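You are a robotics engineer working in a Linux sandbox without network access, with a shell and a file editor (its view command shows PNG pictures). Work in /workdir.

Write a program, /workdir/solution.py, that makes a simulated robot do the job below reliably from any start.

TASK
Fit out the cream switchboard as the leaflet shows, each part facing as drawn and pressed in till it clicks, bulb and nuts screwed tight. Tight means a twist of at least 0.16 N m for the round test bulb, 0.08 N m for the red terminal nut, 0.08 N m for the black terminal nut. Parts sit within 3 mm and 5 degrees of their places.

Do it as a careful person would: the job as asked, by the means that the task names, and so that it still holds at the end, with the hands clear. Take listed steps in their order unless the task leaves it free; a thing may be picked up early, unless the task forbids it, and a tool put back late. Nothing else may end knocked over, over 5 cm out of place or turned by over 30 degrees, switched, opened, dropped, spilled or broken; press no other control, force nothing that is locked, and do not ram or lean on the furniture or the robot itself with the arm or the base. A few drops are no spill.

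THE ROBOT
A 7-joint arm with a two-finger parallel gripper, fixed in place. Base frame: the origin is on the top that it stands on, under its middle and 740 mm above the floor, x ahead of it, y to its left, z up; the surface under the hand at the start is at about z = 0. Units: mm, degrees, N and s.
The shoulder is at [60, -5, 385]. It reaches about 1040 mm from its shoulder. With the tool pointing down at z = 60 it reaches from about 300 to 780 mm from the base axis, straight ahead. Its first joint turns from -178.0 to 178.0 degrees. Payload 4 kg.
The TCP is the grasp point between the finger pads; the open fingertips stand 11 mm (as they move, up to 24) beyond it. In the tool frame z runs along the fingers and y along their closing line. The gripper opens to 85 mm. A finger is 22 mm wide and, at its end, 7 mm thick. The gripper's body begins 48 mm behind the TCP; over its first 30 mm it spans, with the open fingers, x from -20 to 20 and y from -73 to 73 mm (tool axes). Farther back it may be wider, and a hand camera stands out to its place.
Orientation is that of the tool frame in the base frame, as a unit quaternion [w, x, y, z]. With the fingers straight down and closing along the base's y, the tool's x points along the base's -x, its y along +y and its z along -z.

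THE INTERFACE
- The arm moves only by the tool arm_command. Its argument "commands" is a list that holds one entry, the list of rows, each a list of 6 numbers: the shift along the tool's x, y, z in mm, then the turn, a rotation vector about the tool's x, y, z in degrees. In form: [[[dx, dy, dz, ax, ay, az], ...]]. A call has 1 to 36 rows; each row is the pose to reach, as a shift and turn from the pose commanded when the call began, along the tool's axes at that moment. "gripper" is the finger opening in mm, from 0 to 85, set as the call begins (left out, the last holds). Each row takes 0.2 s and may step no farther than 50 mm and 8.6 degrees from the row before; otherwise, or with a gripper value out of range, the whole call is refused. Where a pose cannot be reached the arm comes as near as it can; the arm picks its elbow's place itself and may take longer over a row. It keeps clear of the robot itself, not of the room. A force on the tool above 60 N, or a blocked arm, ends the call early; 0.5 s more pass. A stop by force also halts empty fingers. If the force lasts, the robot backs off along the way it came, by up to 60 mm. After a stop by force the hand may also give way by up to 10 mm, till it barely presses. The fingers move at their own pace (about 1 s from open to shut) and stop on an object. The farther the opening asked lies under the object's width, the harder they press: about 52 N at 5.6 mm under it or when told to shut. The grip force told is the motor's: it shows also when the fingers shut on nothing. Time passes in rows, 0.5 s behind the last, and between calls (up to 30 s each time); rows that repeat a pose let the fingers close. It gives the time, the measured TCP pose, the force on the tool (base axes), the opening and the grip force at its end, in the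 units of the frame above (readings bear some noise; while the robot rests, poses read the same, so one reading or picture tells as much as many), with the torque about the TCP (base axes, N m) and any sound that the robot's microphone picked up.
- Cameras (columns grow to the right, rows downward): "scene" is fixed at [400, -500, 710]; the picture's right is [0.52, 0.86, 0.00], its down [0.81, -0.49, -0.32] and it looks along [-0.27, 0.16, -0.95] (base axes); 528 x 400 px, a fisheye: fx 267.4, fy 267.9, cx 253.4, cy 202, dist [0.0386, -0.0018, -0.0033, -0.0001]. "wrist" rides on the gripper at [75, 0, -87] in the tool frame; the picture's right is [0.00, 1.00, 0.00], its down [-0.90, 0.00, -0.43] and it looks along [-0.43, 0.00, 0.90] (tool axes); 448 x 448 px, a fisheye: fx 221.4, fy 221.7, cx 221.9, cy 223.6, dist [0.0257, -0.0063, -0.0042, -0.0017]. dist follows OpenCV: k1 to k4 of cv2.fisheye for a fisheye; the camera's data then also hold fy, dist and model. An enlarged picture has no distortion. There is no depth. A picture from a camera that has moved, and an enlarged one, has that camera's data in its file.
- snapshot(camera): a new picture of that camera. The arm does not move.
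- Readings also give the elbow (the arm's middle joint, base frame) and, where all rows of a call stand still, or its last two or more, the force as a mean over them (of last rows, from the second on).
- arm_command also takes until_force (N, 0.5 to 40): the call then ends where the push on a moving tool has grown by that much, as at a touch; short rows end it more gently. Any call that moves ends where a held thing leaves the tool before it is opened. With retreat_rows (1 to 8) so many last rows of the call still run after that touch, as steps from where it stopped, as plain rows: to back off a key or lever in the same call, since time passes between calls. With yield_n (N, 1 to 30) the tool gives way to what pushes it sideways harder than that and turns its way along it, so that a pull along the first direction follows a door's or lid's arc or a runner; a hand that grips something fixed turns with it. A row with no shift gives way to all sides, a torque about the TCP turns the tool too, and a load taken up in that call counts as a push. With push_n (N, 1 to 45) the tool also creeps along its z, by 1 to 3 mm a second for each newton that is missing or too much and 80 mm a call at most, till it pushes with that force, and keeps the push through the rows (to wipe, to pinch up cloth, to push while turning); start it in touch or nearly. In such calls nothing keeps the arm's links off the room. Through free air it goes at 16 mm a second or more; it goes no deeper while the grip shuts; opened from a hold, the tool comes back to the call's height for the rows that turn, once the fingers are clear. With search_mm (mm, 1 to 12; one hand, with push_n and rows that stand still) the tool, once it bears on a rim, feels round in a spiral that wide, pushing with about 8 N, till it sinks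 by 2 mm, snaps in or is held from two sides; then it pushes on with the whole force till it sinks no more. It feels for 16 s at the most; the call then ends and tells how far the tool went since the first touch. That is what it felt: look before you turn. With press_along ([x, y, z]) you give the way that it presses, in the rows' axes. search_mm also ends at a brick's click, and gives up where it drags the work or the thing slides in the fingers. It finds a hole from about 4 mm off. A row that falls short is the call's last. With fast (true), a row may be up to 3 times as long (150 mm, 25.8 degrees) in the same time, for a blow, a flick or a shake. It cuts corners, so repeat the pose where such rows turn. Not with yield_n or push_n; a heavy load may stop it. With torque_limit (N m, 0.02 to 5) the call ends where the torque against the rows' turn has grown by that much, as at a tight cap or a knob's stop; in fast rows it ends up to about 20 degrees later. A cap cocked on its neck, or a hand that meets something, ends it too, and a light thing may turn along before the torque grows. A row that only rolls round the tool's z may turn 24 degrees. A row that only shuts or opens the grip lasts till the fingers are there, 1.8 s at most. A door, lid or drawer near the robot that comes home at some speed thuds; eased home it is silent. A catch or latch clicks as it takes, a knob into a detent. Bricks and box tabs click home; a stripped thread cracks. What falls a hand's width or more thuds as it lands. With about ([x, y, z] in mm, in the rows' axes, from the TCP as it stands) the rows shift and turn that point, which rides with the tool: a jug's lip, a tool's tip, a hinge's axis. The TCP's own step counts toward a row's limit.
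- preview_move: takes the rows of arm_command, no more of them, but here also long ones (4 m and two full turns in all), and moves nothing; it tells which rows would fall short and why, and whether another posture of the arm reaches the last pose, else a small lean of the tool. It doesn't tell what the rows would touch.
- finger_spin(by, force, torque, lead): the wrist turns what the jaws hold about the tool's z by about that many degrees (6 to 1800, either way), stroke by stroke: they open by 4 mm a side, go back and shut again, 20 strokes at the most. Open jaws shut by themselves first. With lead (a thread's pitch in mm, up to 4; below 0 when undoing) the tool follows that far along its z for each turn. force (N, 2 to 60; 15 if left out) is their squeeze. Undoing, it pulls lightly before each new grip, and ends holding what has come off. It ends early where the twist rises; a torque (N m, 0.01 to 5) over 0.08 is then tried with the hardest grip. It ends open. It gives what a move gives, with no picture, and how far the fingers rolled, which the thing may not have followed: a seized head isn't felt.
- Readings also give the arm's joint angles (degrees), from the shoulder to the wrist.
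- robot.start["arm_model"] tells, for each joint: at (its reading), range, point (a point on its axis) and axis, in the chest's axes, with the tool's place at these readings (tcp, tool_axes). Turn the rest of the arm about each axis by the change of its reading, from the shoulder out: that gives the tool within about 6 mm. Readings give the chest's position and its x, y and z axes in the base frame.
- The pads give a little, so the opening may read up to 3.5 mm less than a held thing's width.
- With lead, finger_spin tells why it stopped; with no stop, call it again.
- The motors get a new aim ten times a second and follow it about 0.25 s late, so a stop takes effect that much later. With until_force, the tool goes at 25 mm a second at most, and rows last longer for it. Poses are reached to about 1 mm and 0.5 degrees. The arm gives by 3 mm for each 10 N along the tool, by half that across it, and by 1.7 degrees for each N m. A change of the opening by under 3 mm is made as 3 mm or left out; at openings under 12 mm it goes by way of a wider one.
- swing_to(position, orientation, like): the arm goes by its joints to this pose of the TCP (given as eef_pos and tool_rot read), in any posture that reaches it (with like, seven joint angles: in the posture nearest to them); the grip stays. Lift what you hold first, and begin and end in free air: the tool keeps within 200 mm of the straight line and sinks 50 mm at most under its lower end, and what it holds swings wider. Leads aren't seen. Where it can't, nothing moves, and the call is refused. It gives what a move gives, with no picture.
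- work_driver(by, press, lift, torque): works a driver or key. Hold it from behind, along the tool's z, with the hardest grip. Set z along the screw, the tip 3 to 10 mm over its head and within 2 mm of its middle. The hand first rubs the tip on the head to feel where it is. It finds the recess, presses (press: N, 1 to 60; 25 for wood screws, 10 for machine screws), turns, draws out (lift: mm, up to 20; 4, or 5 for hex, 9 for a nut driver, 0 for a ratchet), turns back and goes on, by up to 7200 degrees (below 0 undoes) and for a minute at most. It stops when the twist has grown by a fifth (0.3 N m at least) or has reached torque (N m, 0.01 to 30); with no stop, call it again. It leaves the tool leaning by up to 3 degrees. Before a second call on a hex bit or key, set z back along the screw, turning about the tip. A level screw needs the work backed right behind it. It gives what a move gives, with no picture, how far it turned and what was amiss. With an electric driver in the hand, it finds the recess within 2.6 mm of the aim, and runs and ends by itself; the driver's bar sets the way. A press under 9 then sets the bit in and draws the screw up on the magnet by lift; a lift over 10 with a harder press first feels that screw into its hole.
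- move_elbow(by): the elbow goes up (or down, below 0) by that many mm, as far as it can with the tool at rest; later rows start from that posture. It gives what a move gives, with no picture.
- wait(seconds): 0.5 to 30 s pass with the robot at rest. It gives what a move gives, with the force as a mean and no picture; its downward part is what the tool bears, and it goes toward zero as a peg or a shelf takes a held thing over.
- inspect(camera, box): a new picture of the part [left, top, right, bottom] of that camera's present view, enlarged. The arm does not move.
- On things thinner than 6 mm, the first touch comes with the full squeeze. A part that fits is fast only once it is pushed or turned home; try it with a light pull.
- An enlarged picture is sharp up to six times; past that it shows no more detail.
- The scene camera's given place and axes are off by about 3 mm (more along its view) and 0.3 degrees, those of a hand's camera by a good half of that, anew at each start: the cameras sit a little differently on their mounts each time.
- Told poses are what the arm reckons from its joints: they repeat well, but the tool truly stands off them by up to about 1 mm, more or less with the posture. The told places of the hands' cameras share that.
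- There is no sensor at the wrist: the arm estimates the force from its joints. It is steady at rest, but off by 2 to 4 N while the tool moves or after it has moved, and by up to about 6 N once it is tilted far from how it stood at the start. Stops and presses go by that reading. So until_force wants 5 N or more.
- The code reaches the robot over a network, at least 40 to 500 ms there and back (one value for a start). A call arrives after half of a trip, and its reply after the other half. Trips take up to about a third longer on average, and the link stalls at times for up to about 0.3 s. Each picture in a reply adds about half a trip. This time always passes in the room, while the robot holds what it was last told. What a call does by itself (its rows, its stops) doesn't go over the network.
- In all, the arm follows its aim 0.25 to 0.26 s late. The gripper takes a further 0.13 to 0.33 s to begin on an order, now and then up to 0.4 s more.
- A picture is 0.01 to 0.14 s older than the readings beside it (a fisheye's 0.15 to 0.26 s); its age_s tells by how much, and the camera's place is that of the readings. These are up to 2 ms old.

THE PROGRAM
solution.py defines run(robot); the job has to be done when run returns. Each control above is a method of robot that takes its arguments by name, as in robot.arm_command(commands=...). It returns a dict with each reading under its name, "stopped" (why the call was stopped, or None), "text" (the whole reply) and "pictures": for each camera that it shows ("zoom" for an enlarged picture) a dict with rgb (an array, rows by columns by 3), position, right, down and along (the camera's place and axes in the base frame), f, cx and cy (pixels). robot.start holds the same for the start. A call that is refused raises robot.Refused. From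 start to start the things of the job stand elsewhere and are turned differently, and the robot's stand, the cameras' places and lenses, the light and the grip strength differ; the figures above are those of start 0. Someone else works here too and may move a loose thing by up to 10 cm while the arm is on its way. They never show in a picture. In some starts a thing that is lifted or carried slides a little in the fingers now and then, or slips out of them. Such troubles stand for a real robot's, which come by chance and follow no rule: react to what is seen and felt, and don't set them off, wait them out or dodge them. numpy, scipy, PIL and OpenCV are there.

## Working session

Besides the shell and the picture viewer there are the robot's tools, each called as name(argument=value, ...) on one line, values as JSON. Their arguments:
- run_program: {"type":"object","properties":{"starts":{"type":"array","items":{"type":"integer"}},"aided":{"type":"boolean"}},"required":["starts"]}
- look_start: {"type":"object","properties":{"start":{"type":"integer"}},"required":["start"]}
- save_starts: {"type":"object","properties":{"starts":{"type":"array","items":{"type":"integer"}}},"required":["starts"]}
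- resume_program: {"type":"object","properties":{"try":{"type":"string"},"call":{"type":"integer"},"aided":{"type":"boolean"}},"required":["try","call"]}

Start 0 reads:
t: 0.0
eef_pos: [503.0, 205.4, 347.0]
tool_rot: [0.0, -0.001, 1.0, 0.0]
wrist_force: [0.0, 0.0, 0.0]
torque: [0.0, 0.0, 0.0]
finger_gap: 85.1
finger_force: 0.2
joint angles: [2.2, 32.0, -37.6, 81.1, 19.7, 73.4, 138.9]
elbow: [280.0, 2.0, 744.1]
chest position: [0.0, 0.1, 384.9]
chest axes: [[1.0, 0.0004, 0.0], [-0.0004, 1.0, 0.0], [0.0, 0.0, 1.0]]
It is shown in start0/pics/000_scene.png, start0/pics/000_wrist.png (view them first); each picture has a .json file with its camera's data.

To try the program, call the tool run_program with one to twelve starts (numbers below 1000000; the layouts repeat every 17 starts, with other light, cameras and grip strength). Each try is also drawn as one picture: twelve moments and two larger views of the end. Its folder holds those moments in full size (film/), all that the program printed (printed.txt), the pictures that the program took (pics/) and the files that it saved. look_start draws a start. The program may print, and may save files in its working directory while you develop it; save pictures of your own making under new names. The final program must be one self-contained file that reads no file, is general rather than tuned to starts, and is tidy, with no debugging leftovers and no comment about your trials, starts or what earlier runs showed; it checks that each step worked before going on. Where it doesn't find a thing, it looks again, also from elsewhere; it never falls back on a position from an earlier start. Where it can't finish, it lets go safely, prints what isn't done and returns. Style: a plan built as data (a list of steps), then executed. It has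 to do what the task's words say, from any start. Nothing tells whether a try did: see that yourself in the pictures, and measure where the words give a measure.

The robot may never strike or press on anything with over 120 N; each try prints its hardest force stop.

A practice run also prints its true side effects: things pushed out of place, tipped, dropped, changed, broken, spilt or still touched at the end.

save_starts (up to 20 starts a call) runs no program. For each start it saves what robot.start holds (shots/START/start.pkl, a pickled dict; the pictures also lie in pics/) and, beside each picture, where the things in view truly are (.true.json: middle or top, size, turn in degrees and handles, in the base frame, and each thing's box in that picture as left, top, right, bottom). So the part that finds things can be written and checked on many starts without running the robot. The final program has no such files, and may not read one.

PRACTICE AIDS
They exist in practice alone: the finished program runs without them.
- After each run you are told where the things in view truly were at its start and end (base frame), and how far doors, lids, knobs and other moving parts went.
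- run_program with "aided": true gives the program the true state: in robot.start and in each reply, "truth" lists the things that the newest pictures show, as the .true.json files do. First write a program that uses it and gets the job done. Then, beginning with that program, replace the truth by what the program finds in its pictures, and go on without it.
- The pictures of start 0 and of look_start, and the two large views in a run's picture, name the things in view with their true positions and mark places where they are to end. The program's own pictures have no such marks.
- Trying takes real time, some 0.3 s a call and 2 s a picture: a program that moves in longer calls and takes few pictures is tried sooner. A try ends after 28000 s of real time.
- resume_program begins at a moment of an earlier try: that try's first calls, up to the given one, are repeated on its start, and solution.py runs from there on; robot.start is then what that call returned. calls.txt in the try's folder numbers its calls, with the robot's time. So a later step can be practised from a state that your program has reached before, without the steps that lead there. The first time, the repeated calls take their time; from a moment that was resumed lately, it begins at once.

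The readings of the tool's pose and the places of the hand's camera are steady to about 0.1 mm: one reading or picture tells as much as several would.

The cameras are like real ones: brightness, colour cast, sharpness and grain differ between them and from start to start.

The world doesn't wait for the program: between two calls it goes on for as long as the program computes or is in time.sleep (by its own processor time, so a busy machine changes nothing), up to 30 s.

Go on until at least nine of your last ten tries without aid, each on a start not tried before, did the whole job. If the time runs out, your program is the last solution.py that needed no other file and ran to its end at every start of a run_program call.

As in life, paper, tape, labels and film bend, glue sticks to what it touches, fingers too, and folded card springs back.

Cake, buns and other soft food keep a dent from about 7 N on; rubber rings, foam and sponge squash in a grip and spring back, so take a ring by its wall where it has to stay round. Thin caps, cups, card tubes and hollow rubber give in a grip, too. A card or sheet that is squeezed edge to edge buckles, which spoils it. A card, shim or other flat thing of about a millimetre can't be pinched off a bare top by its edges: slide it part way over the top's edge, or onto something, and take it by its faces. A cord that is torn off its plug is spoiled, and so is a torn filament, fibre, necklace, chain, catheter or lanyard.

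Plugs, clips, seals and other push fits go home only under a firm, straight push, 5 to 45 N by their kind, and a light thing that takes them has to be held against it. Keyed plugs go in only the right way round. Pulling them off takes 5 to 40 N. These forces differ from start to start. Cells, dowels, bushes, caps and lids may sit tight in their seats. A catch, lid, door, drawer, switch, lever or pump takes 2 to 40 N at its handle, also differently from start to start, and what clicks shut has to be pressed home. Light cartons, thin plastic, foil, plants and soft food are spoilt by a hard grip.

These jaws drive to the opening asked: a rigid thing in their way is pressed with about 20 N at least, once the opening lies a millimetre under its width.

```bash
cd /workdir && ls -laR . | head -50 && cat start0/pics/*.json && nproc && free -g && python3 -c "import cv2, scipy, numpy; print(cv2.__version__, scipy.__version__, numpy.__version__)"
```

```text
.:
total 16
drwxr-xr-x  4 agent agent 4096 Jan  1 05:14 .
drwxr-xr-x 22 root  root  4096 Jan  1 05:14 ..
drwxr-xr-x  2 agent agent 4096 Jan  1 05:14 pics
drwxr-xr-x  3 agent agent 4096 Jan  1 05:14 start0

./pics:
total 8
drwxr-xr-x 2 agent agent 4096 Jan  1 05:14 .
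drwxr-xr-x 4 agent agent 4096 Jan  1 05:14 ..

./start0:
total 12
drwxr-xr-x 3 agent agent 4096 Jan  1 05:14 .
drwxr-xr-x 4 agent agent 4096 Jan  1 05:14 ..
drwxr-xr-x 2 agent agent 4096 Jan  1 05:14 pics

./start0/pics:
total 608
drwxr-xr-x 2 agent agent   4096 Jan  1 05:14 .
drwxr-xr-x 3 agent agent   4096 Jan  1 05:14 ..
-rw-r--r-- 1 agent agent    271 Jan  1  1970 000_scene.json
-rw-r--r-- 1 agent agent 310733 Jan  1  1970 000_scene.png
-rw-r--r-- 1 agent agent    271 Jan  1  1970 000_wrist.json
-rw-r--r-- 1 agent agent 291335 Jan  1  1970 000_wrist.png
{"position": [400.0, -500.0, 710.0], "right": [0.516, 0.8566, 0.0], "down": [0.8122, -0.4893, -0.3175], "along": [-0.272, 0.1639, -0.9483], "f": 267.4, "cx": 253.4, "cy": 202.0, "fy": 267.9, "dist": [0.0386, -0.0018, -0.0033, -0.0001], "model": "fisheye", "age_s": 0.232}{"position": [427.5, 205.1, 434.5], "right": [0.0003, 1.0, -0.0014], "down": [0.9019, 0.0004, 0.4321], "along": [0.4321, -0.0014, -0.9019], "f": 221.4, "cx": 221.9, "cy": 223.6, "fy": 221.7, "dist": [0.0257, -0.0063, -0.0042, -0.0017], "model": "fisheye", "age_s": 0.205}2
               total        used        free      shared  buff/cache   available
Mem:               3           0           3           0           0           3
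Swap:              0           0           0
4.12.0 1.16.1 2.3.5
```

View /workdir/start0/pics/000_scene.png

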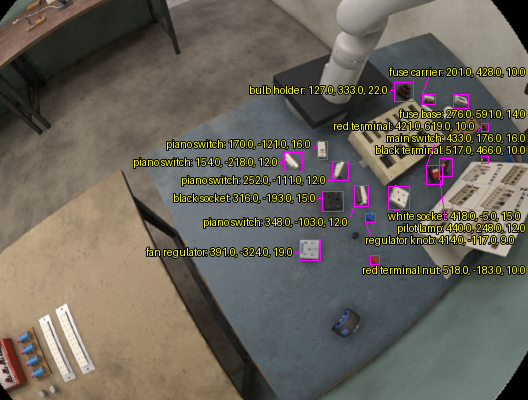

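View /workdir/start0/pics/000_wrist.png

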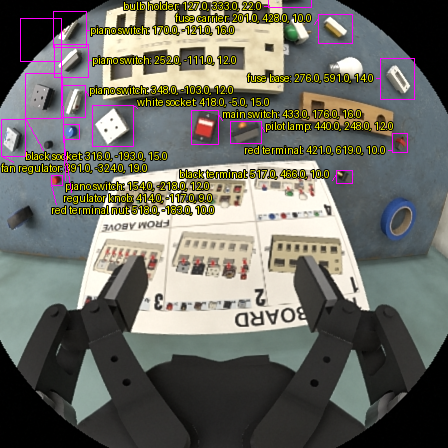

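save_starts(starts=[0,1,2,3,4,5,6,7,8,9,10,11,12,13,14,15,16])

```text
shots/0: start.pkl, pics/000_scene.true.json, pics/000_wrist.true.json
shots/1: start.pkl, pics/000_scene.true.json, pics/000_wrist.true.json
shots/2: start.pkl, pics/000_scene.true.json, pics/000_wrist.true.json
shots/3: start.pkl, pics/000_scene.true.json, pics/000_wrist.true.json
shots/4: start.pkl, pics/000_scene.true.json, pics/000_wrist.true.json
shots/5: start.pkl, pics/000_scene.true.json, pics/000_wrist.true.json
shots/6: start.pkl, pics/000_scene.true.json, pics/000_wrist.true.json
shots/7: start.pkl, pics/000_scene.true.json, pics/000_wrist.true.json
shots/8: start.pkl, pics/000_scene.true.json, pics/000_wrist.true.json
shots/9: start.pkl, pics/000_scene.true.json, pics/000_wrist.true.json
shots/10: start.pkl, pics/000_scene.true.json, pics/000_wrist.true.json
shots/11: start.pkl, pics/000_scene.true.json, pics/000_wrist.true.json
shots/12: start.pkl, pics/000_scene.true.json, pics/000_wrist.true.json
shots/13: start.pkl, pics/000_scene.true.json, pics/000_wrist.true.json
shots/14: start.pkl, pics/000_scene.true.json, pics/000_wrist.true.json
shots/15: start.pkl, pics/000_scene.true.json, pics/000_wrist.true.json
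shots/16: start.pkl, pics/000_scene.true.json, pics/000_wrist.true.json
```

look_start(start=0)

```text
t: 0.0
eef_pos: [503.0, 205.4, 347.0]
tool_rot: [0.0, -0.001, 1.0, 0.0]
wrist_force: [0.0, 0.0, 0.0]
torque: [0.0, 0.0, 0.0]
finger_gap: 85.1
finger_force: 0.2
joint angles: [2.2, 32.0, -37.6, 81.1, 19.7, 73.4, 138.9]
elbow: [280.0, 2.0, 744.1]
chest position: [0.0, 0.1, 384.9]
chest axes: [[1.0, 0.0004, 0.0], [-0.0004, 1.0, 0.0], [0.0, 0.0, 1.0]]
pictures: runs/002_start0/pics/000_scene.png, runs/002_start0/pics/000_wrist.png
```

```bash
cd /workdir && ls -R shots/0 runs && cat shots/0/pics/000_scene.true.json && echo && cat shots/0/pics/000_wrist.true.json && python3 -c "
import pickle
s=pickle.load(open('shots/0/start.pkl','rb'))
for k,v in s.items():
    if k=='pictures':
        for c,p in v.items(): print(c,{a:(b if a!='rgb' else b.shape) for a,b in p.items()})
    else: print(k,v)
"
```

```text
runs:
002_start0

runs/002_start0:
pics

runs/002_start0/pics:
000_scene.json
000_scene.png
000_wrist.json
000_wrist.png

shots/0:
pics
start.pkl

shots/0/pics:
000_scene.json
000_scene.png
000_scene.true.json
000_wrist.json
000_wrist.png
000_wrist.true.json
{"time_s": 0.0, "things": [{"name": "red terminal", "centre": [421.0, 619.0, 10.0], "size": [20.0, 20.0, 36.0], "yaw": -23.0, "tilt": 90, "foot_top_z": [0.0, 20.0], "box": [481, 123, 488, 131]}, {"name": "black terminal", "centre": [517.0, 466.0, 10.0], "size": [20.0, 20.0, 36.0], "yaw": 70.0, "tilt": 90, "foot_top_z": [0.0, 20.0], "box": [481, 156, 488, 163]}, {"name": "bulb holder", "centre": [127.0, 333.0, 22.0], "size": [50.0, 50.0, 43.0], "yaw": -67.0, "tilt": 0, "foot_top_z": [0.0, 43.0], "box": [394, 82, 413, 101]}, {"name": "white socket", "centre": [418.0, -5.0, 15.0], "size": [50.0, 50.0, 30.0], "yaw": -150.0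, "tilt": 0, "foot_top_z": [0.0, 30.0], "box": [388, 186, 409, 209]}, {"name": "black socket", "centre": [316.0, -193.0, 15.0], "size": [50.0, 50.0, 30.0], "yaw": -28.0, "tilt": 0, "foot_top_z": [0.0, 30.0], "box": [322, 191, 343, 211]}, {"name": "fan regulator", "centre": [391.0, -324.0, 19.0], "size": [50.0, 50.0, 37.0], "yaw": -37.0, "tilt": 0, "foot_top_z": [0.0, 37.0], "box": [299, 239, 320, 260]}, {"name": "main switch", "centre": [433.0, 176.0, 16.0], "size": [36.0, 54.0, 31.0], "yaw": 74.0, "tilt": 0, "foot_top_z": [0.0, 31.0], "box": [426, 165, 442, 184]}, {"name": "fuse base", "centre": [276.0, 591.0, 14.0], "size": [30.0, 58.0, 28.0], "yaw": -38.0, "tilt": 0, "foot_top_z": [0.0, 28.0], "box": [453, 94, 468, 108]}, {"name": "pilot lamp", "centre": [440.0, 248.0, 12.0], "size": [23.0, 54.0, 33.0], "yaw": 22.0, "tilt": 90, "foot_top_z": [0.0, 23.0], "box": [439, 158, 452, 176]}, {"name": "piano switch", "centre": [348.0, -103.0, 12.0], "size": [23.0, 54.0, 31.0], "yaw": -119.0, "tilt": 90, "foot_top_z": [0.0, 23.0], "box": [354, 185, 368, 206]}, {"name": "piano switch", "centre": [252.0, -111.0, 12.0], "size": [23.0, 54.0, 31.0], "yaw": 29.0, "tilt": 90, "foot_top_z": [0.0, 23.0], "box": [332, 161, 348, 180]}, {"name": "piano switch", "centre": [170.0, -121.0, 16.0], "size": [23.0, 54.0, 31.0], "yaw": -123.0, "tilt": 0, "foot_top_z": [0.0, 31.0], "box": [317, 141, 327, 159]}, {"name": "piano switch", "centre": [154.0, -218.0, 12.0], "size": [23.0, 54.0, 31.0], "yaw": 95.0, "tilt": 90, "foot_top_z": [0.0, 23.0], "box": [284, 152, 302, 171]}, {"name": "fuse carrier", "centre": [201.0, 428.0, 10.0], "size": [20.0, 46.0, 27.0], "yaw": -33.0, "tilt": 90, "foot_top_z": [0.0, 20.0], "box": [422, 94, 435, 104]}, {"name": "regulator knob", "centre": [414.0, -117.0, 9.0],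 "size": [25.0, 24.0, 17.0], "yaw": 40.0, "tilt": 0, "foot_top_z": [0.0, 17.0], "box": [365, 213, 375, 222]}, {"name": "red terminal nut", "centre": [518.0, -183.0, 10.0], "size": [19.0, 18.0, 19.0], "yaw": 167.0, "tilt": 0, "foot_top_z": [0.0, 19.0], "box": [370, 255, 379, 264]}]}
{"time_s": 0.0, "things": [{"name": "red terminal", "centre": [421.0, 619.0, 10.0], "size": [20.0, 20.0, 36.0], "yaw": -23.0, "tilt": 90, "foot_top_z": [0.0, 20.0], "box": [392, 133, 407, 152]}, {"name": "black terminal", "centre": [517.0, 466.0, 10.0], "size": [20.0, 20.0, 36.0], "yaw": 70.0, "tilt": 90, "foot_top_z": [0.0, 20.0], "box": [336, 170, 352, 183]}, {"name": "bulb holder", "centre": [127.0, 333.0, 22.0], "size": [50.0, 50.0, 43.0], "yaw": -67.0, "tilt": 0, "foot_top_z": [0.0, 43.0], "box": [268, -26, 311, 7]}, {"name": "white socket", "centre": [418.0, -5.0, 15.0], "size": [50.0, 50.0, 30.0], "yaw": -150.0, "tilt": 0, "foot_top_z": [0.0, 30.0], "box": [92, 105, 133, 146]}, {"name": "black socket", "centre": [316.0, -193.0, 15.0], "size": [50.0, 50.0, 30.0], "yaw": -28.0, "tilt": 0, "foot_top_z": [0.0, 30.0], "box": [25, 73, 61, 118]}, {"name": "fan regulator", "centre": [391.0, -324.0, 19.0], "size": [50.0, 50.0, 37.0], "yaw": -37.0, "tilt": 0, "foot_top_z": [0.0, 37.0], "box": [1, 119, 25, 156]}, {"name": "main switch", "centre": [433.0, 176.0, 16.0], "size": [36.0, 54.0, 31.0], "yaw": 74.0, "tilt": 0, "foot_top_z": [0.0, 31.0], "box": [191, 110, 218, 144]}, {"name": "fuse base", "centre": [276.0, 591.0, 14.0], "size": [30.0, 58.0, 28.0], "yaw": -38.0, "tilt": 0, "foot_top_z": [0.0, 28.0], "box": [380, 58, 414, 99]}, {"name": "pilot lamp", "centre": [440.0, 248.0, 12.0], "size": [23.0, 54.0, 33.0], "yaw": 22.0, "tilt": 90, "foot_top_z": [0.0, 23.0], "box": [230, 121, 261, 143]}, {"name":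 "piano switch", "centre": [348.0, -103.0, 12.0], "size": [23.0, 54.0, 31.0], "yaw": -119.0, "tilt": 90, "foot_top_z": [0.0, 23.0], "box": [61, 85, 85, 117]}, {"name": "piano switch", "centre": [252.0, -111.0, 12.0], "size": [23.0, 54.0, 31.0], "yaw": 29.0, "tilt": 90, "foot_top_z": [0.0, 23.0], "box": [54, 44, 88, 77]}, {"name": "piano switch", "centre": [170.0, -121.0, 16.0], "size": [23.0, 54.0, 31.0], "yaw": -123.0, "tilt": 0, "foot_top_z": [0.0, 31.0], "box": [53, 11, 86, 47]}, {"name": "piano switch", "centre": [154.0, -218.0, 12.0], "size": [23.0, 54.0, 31.0], "yaw": 95.0, "tilt": 90, "foot_top_z": [0.0, 23.0], "box": [20, 18, 61, 61]}, {"name": "fuse carrier", "centre": [201.0, 428.0, 10.0], "size": [20.0, 46.0, 27.0], "yaw": -33.0, "tilt": 90, "foot_top_z": [0.0, 20.0], "box": [318, 14, 352, 43]}, {"name": "regulator knob", "centre": [414.0, -117.0, 9.0], "size": [25.0, 24.0, 17.0], "yaw": 40.0, "tilt": 0, "foot_top_z": [0.0, 17.0], "box": [63, 124, 79, 139]}, {"name": "red terminal nut", "centre": [518.0, -183.0, 10.0], "size": [19.0, 18.0, 19.0], "yaw": 167.0, "tilt": 0, "foot_top_z": [0.0, 19.0], "box": [51, 175, 62, 185]}]}stopped None
text t: 0.0
eef_pos: [503.0, 205.4, 347.0]
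tool_rot: [0.0, -0.001, 1.0, 0.0]
wrist_force: [0.0, 0.0, 0.0]
torque: [0.0, 0.0, 0.0]
finger_gap: 85.1
finger_force: 0.2
joint angles: [2.2, 32.0, -37.6, 81.1, 19.7, 73.4, 138.9]
elbow: [280.0, 2.0, 744.1]
chest position: [0.0, 0.1, 384.9]
chest axes: [[1.0, 0.0004, 0.0], [-0.0004, 1.0, 0.0], [0.0, 0.0, 1.0]]
t 0.0
eef_pos [503.0, 205.4, 347.0]
tool_rot [0.0, -0.001, 1.0, 0.0]
wrist_force [0.0, 0.0, 0.0]
torque [0.0, 0.0, 0.0]
finger_gap 85.1
finger_force 0.2
joint angles [2.2, 32.0, -37.6, 81.1, 19.7, 73.4, 138.9]
elbow [280.0, 2.0, 744.1]
chest position [0.0, 0.1, 384.9]
chest axes [[1.0, 0.0004, 0.0], [-0.0004, 1.0, 0.0], [0.0, 0.0, 1.0]]
scene {'position': array([ 400., -500.,  710.]), 'right': array([0.516 , 0.8566, 0.    ]), 'down': array([ 0.8122, -0.4893, -0.3175]), 'along': array([-0.272 ,  0.1639, -0.9483]), 'f': 267.4, 'cx': 253.4, 'cy': 202.0, 'fy': 267.9, 'dist': array([ 0.0386, -0.0018, -0.0033, -0.0001]), 'model': 'fisheye', 'age_s': 0.232, 'rgb': (400, 528, 3)}
wrist {'position': array([427.5, 205.1, 434.5]), 'right': array([ 3.0e-04,  1.0e+00, -1.4e-03]), 'down': array([9.019e-01, 4.000e-04, 4.321e-01]), 'along': array([ 0.4321, -0.0014, -0.9019]), 'f': 221.4, 'cx': 221.9, 'cy': 223.6, 'fy': 221.7, 'dist': array([ 0.0257, -0.0063, -0.0042, -0.0017]), 'model': 'fisheye', 'age_s': 0.205, 'rgb': (448, 448, 3)}
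arm_model {'at': [2.2, 31.99, -37.58, 81.15, 19.72, 73.44, 138.91], 'range': [[-175.0, 175.0], [-126.0, 126.0], [-175.0, 175.0], [2.0, 145.0], [-175.0, 175.0], [-117.0, 117.0], [-175.0, 175.0]], 'point': [[60.0, 0.0, -128.3], [60.2, -5.4, 0.0], [171.8, -7.5, 178.5], [279.7, 1.7, 358.9], [426.7, 138.1, 301.7], [503.1, 205.1, 271.6], [503.1, 205.2, 104.1]], 'axis': [[0.0, 0.0, 1.0], [-0.0384, 0.9993, 0.0], [-0.5295, -0.0204, -0.8481], [-0.5472, 0.7721, 0.3231], [-0.722, -0.6307, 0.2844], [-0.658, 0.753, -0.0004], [-0.0008, -0.0002, 1.0]], 'slides': [False, False, False, False, False, False, False], 'tcp': [503.2, 205.3, -37.9], 'tool_axes': [[-1.0, -0.001, -0.0008], [-0.001, 1.0, 0.0002], [0.0008, 0.0002, -1.0]]}
```

```bash
cd /workdir && mkdir -p tmp && python3 -c "
import cv2, numpy as np
for s in range(17):
    pass
ims=[]
for s in [0,1,2,3]:
    a=cv2.imread(f'shots/{s}/pics/000_scene.png'); b=cv2.imread(f'shots/{s}/pics/000_wrist.png')
    print(a.shape,b.shape)
a=cv2.imread('shots/0/pics/000_scene.png'); b=cv2.imread('shots/0/pics/000_wrist.png')
cv2.imwrite('tmp/s0.png',cv2.resize(a,None,fx=3,fy=3,interpolation=cv2.INTER_CUBIC))
cv2.imwrite('tmp/w0.png',cv2.resize(b,None,fx=3,fy=3,interpolation=cv2.INTER_CUBIC))
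"
for s in $(seq 0 16); do python3 - <<EOF
import json,pickle
s=pickle.load(open('shots/$s/start.pkl','rb'))
print($s, s['eef_pos'], s['tool_rot'], s['pictures']['scene']['position'], s['pictures']['scene']['along'],s['pictures']['scene']['f'], s['pictures']['wrist']['position'], s['pictures']['wrist']['f'], s['chest position'])
EOF
done
```

```text
(400, 528, 3) (448, 448, 3)
(400, 528, 3) (448, 448, 3)
(400, 528, 3) (448, 448, 3)
(400, 528, 3) (448, 448, 3)
0 [503.0, 205.4, 347.0] [0.0, -0.001, 1.0, 0.0] [ 400. -500.  710.] [-0.272   0.1639 -0.9483] 267.4 [427.5 205.1 434.5] 221.4 [0.0, 0.1, 384.9]
1 [409.9, -189.7, 265.3] [0.0, 0.001, 1.0, 0.0] [  50. -650.  550.] [ 0.7922  0.2368 -0.5624] 267.4 [ 334.6 -189.7  353. ] 221.4 [0.0, 0.1, 384.9]
2 [463.3, -240.5, 303.2] [0.0, 0.0, 1.0, 0.001] [  50.  -650.   550.1] [ 0.3407  0.7276 -0.5954] 267.4 [ 388.4 -240.9  390.9] 221.4 [-0.1, 0.0, 385.0]
3 [519.7, 158.5, 305.1] [0.0, 0.0, 1.0, 0.0] [400. 650. 710.] [-0.3623 -0.7463 -0.5584] 267.4 [444.8 158.2 392.6] 221.4 [0.1, 0.0, 384.8]
4 [542.5, 36.3, 310.1] [0.002, -0.001, 1.0, 0.001] [400. 650. 550.] [-0.2867 -0.5616 -0.7762] 267.4 [467.   36.3 397.8] 221.4 [0.1, -0.0, 385.0]
5 [274.4, 427.6, 360.2] [0.0, 0.001, 1.0, 0.0] [ 400.  -650.   710.1] [-0.7262  0.3926 -0.5644] 267.4 [199.7 427.8 447.9] 221.4 [0.1, 0.2, 384.5]
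6 [124.3, 404.1, 322.7] [0.0, 0.0, 1.0, 0.001] [400.1 650.  708.8] [ 0.0722 -0.0189 -0.9972] 267.4 [ 49.4 403.5 410.5] 221.4 [-0.1, 0.0, 384.9]
7 [495.5, -337.8, 293.9] [0.0, 0.0, 1.0, 0.0] [400.  500.  710.1] [-0.2212  0.0988 -0.9702] 267.4 [ 419.8 -337.9  381.6] 221.4 [0.0, -0.1, 384.8]
8 [460.5, -288.8, 276.5] [0.002, 0.0, 1.0, 0.0] [  50.  -500.   710.1] [ 0.258  -0.0778 -0.963 ] 267.4 [ 385.1 -288.5  363.5] 221.4 [0.1, 0.1, 384.6]
9 [541.7, -44.6, 290.2] [0.0, 0.0, 1.0, 0.0] [  50.  -650.   710.1] [ 0.2766  0.7258 -0.6299] 267.4 [467.1 -44.5 377.9] 221.4 [0.1, -0.1, 384.7]
10 [227.3, 399.4, 329.8] [0.0, -0.001, 1.0, 0.0] [ 400. -500.  550.] [ 0.2996  0.9382 -0.1735] 267.4 [152.5 398.9 417.7] 221.4 [0.0, 0.0, 384.8]
11 [410.8, -304.6, 337.4] [0.0, 0.0, 1.0, 0.0] [  50. -500.  550.] [-0.1168  0.3616 -0.925 ] 267.4 [ 335.9 -304.2  425.1] 221.4 [-0.1, -0.1, 384.8]
12 [250.4, -339.6, 337.6] [0.0, 0.001, 1.0, 0.0] [  50.  -650.   550.1] [ 0.5292  0.4429 -0.7237] 267.4 [ 175.6 -339.5  425.1] 221.4 [0.0, 0.1, 384.8]
13 [439.6, 295.8, 362.7] [0.0, -0.001, 1.0, 0.0] [400. 500. 550.] [ 0.0714 -0.5225 -0.8496] 267.4 [364.2 295.6 450.1] 221.4 [-0.2, -0.0, 384.8]
14 [416.4, -349.5, 318.8] [0.0, 0.0, 1.0, 0.0] [ 50.  500.  710.1] [ 0.6882 -0.5941 -0.4165] 267.4 [ 341.6 -349.5  406.7] 221.4 [-0.0, -0.0, 384.8]
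15 [413.1, 348.8, 290.0] [0.0, 0.0, 1.0, 0.0] [ 400.  -650.   550.1] [-0.5386  0.3737 -0.7551] 267.4 [337.8 348.7 377.9] 221.4 [0.1, 0.0, 385.0]
16 [288.0, 460.6, 308.1] [0.0, 0.0, 1.0, 0.0] [ 50.  500.  550.1] [-0.0689 -0.6143 -0.7861] 267.4 [213.3 460.9 395.7] 221.4 [-0.1, -0.1, 384.8]
```

View /workdir/tmp/s0.png

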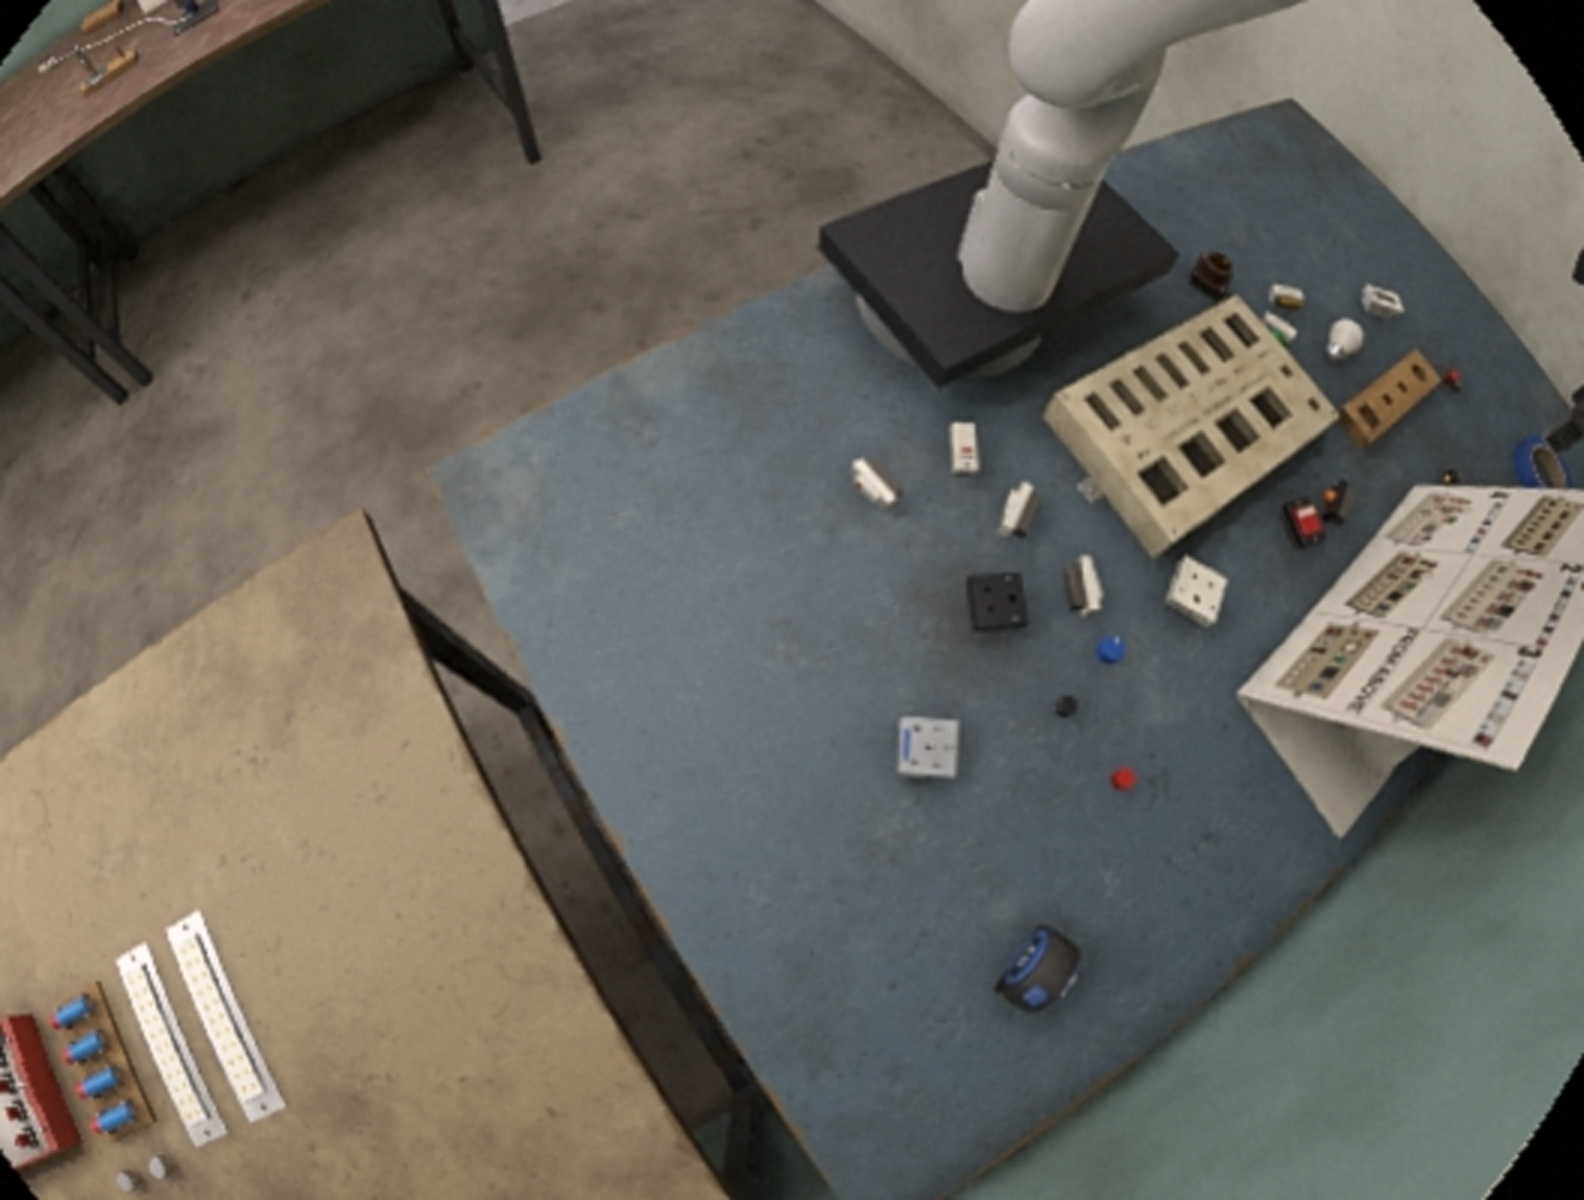

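View /workdir/tmp/w0.png

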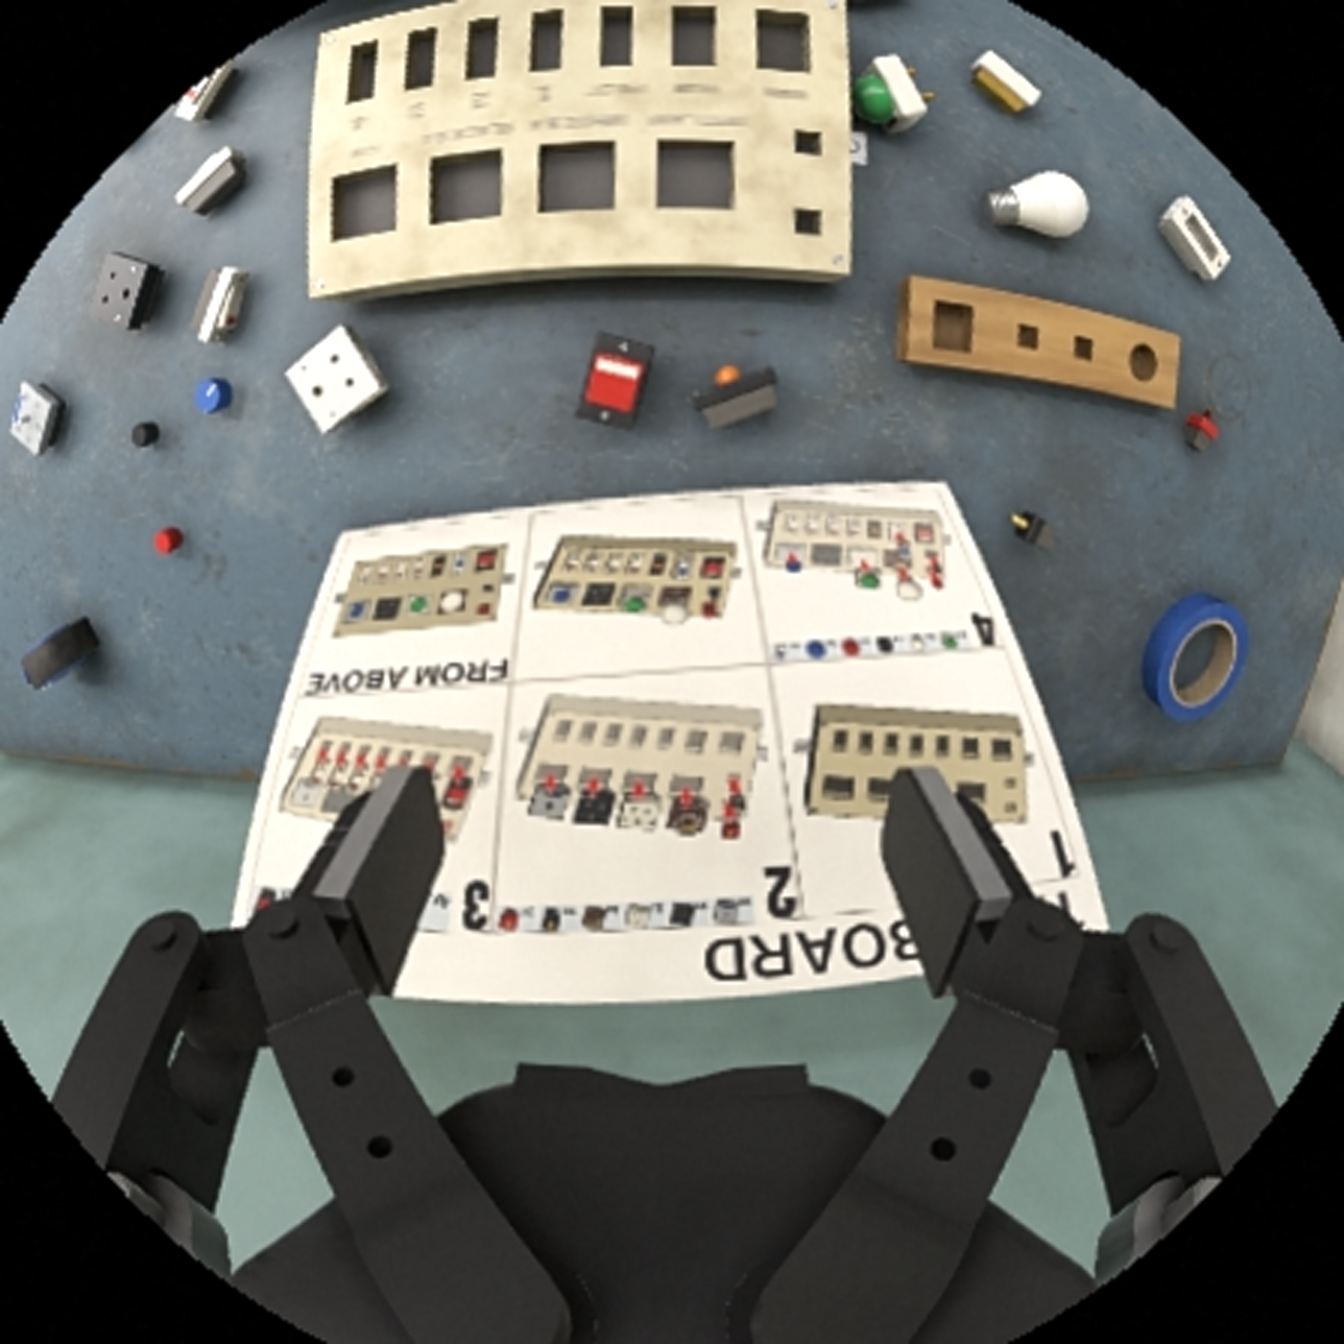

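```bash
cd /workdir && python3 -c "
import cv2, numpy as np
for g,ss in enumerate([[1,2,3,4],[5,6,7,8],[9,10,11,12],[13,14,15,16]]):
    rows=[]
    for s in ss:
        a=cv2.imread(f'shots/{s}/pics/000_scene.png'); b=cv2.imread(f'shots/{s}/pics/000_wrist.png')
        a=cv2.copyMakeBorder(a,24,24,0,0,cv2.BORDER_CONSTANT)
        r=np.hstack([a,b]); cv2.putText(r,str(s),(5,20),0,0.8,(0,255,255),2); rows.append(r)
    im=np.vstack([np.hstack(rows[:2]),np.hstack(rows[2:])])
    cv2.imwrite(f'tmp/g{g}.png',im)
"
python3 - <<EOF
import json
for s in range(17):
    d={}
    L=[]
    for c in ['scene','wrist']:
        for t in json.load(open(f'/workdir/shots/{s}/pics/000_{c}.true.json'))['things']:
            k=(t['name'],tuple(t['centre']))
            if k not in d: d[k]=t
    print(s,len(d), '; '.join(f"{t['name']}:{t['tilt']}" for t in d.values()))
EOF
```

```text
0 16 red terminal:90; black terminal:90; bulb holder:0; white socket:0; black socket:0; fan regulator:0; main switch:0; fuse base:0; pilot lamp:90; piano switch:90; piano switch:90; piano switch:0; piano switch:90; fuse carrier:90; regulator knob:0; red terminal nut:0
1 16 black terminal:90; bulb holder:0; white socket:0; black socket:0; fan regulator:0; main switch:0; fuse base:0; pilot lamp:90; piano switch:90; piano switch:90; piano switch:90; piano switch:90; fuse carrier:90; regulator knob:0; red terminal nut:0; black terminal nut:0
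2 16 red terminal:90; black terminal:90; bulb holder:0; white socket:0; black socket:0; fan regulator:0; main switch:0; fuse base:0; pilot lamp:90; piano switch:90; piano switch:90; piano switch:90; piano switch:90; fuse carrier:90; regulator knob:0; red terminal nut:0
3 16 red terminal:90; black terminal:90; bulb holder:0; white socket:0; black socket:0; fan regulator:0; main switch:0; fuse base:0; pilot lamp:90; piano switch:90; piano switch:90; piano switch:90; piano switch:90; fuse carrier:90; regulator knob:0; red terminal nut:0
4 16 red terminal:90; black terminal:90; bulb holder:0; white socket:0; black socket:0; fan regulator:0; main switch:0; fuse base:0; pilot lamp:90; piano switch:90; piano switch:90; piano switch:90; piano switch:90; fuse carrier:90; regulator knob:0; red terminal nut:0
5 16 red terminal:90; black terminal:90; bulb holder:0; white socket:0; black socket:0; fan regulator:0; main switch:0; fuse base:0; pilot lamp:90; piano switch:90; piano switch:90; piano switch:90; piano switch:90; fuse carrier:90; regulator knob:0; red terminal nut:0
6 16 red terminal:90; black terminal:90; bulb holder:0; white socket:0; black socket:0; fan regulator:0; main switch:0; fuse base:0; pilot lamp:90; piano switch:90; piano switch:90; piano switch:90; piano switch:90; fuse carrier:90; regulator knob:0; red terminal nut:0
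7 16 red terminal:90; black terminal:90; bulb holder:0; white socket:0; black socket:0; fan regulator:0; main switch:0; fuse base:0; pilot lamp:90; piano switch:90; piano switch:90; piano switch:90; piano switch:90; fuse carrier:90; regulator knob:0; red terminal nut:0
8 16 red terminal:90; black terminal:90; bulb holder:0; white socket:0; black socket:0; fan regulator:0; main switch:0; fuse base:0; pilot lamp:90; piano switch:90; piano switch:90; piano switch:90; piano switch:90; fuse carrier:90; regulator knob:0; red terminal nut:0
9 16 red terminal:90; black terminal:90; bulb holder:0; white socket:0; black socket:0; fan regulator:0; main switch:0; fuse base:0; pilot lamp:90; piano switch:0; piano switch:90; piano switch:90; piano switch:90; fuse carrier:90; regulator knob:0; red terminal nut:0
10 16 red terminal:90; black terminal:90; bulb holder:0; white socket:0; black socket:0; fan regulator:0; main switch:0; fuse base:0; pilot lamp:90; piano switch:90; piano switch:90; piano switch:90; piano switch:90; fuse carrier:90; regulator knob:0; red terminal nut:0
11 16 red terminal:90; black terminal:90; bulb holder:0; white socket:0; black socket:0; fan regulator:0; main switch:0; fuse base:0; pilot lamp:90; piano switch:90; piano switch:90; piano switch:90; piano switch:90; fuse carrier:90; regulator knob:0; red terminal nut:0
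12 16 red terminal:90; black terminal:90; white socket:0; black socket:0; fan regulator:0; main switch:0; fuse base:0; pilot lamp:90; piano switch:90; piano switch:90; piano switch:90; piano switch:90; fuse carrier:90; regulator knob:0; red terminal nut:0; black terminal nut:0
13 16 red terminal:90; black terminal:90; bulb holder:0; white socket:0; black socket:0; fan regulator:0; main switch:0; fuse base:0; pilot lamp:90; piano switch:0; piano switch:90; piano switch:90; piano switch:90; fuse carrier:90; regulator knob:0; red terminal nut:0
14 16 red terminal:90; black terminal:90; bulb holder:0; white socket:0; black socket:0; fan regulator:0; main switch:0; fuse base:0; pilot lamp:90; piano switch:0; piano switch:90; piano switch:90; piano switch:90; fuse carrier:90; regulator knob:0; red terminal nut:0
15 16 red terminal:90; black terminal:90; white socket:0; black socket:0; fan regulator:0; main switch:0; fuse base:0; pilot lamp:90; piano switch:90; piano switch:90; piano switch:90; piano switch:90; fuse carrier:90; regulator knob:0; red terminal nut:0; black terminal nut:0
16 16 red terminal:90; black terminal:90; bulb holder:0; white socket:0; black socket:0; fan regulator:0; main switch:0; fuse base:0; pilot lamp:90; piano switch:90; piano switch:90; piano switch:90; piano switch:90; fuse carrier:90; regulator knob:0; red terminal nut:0
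```

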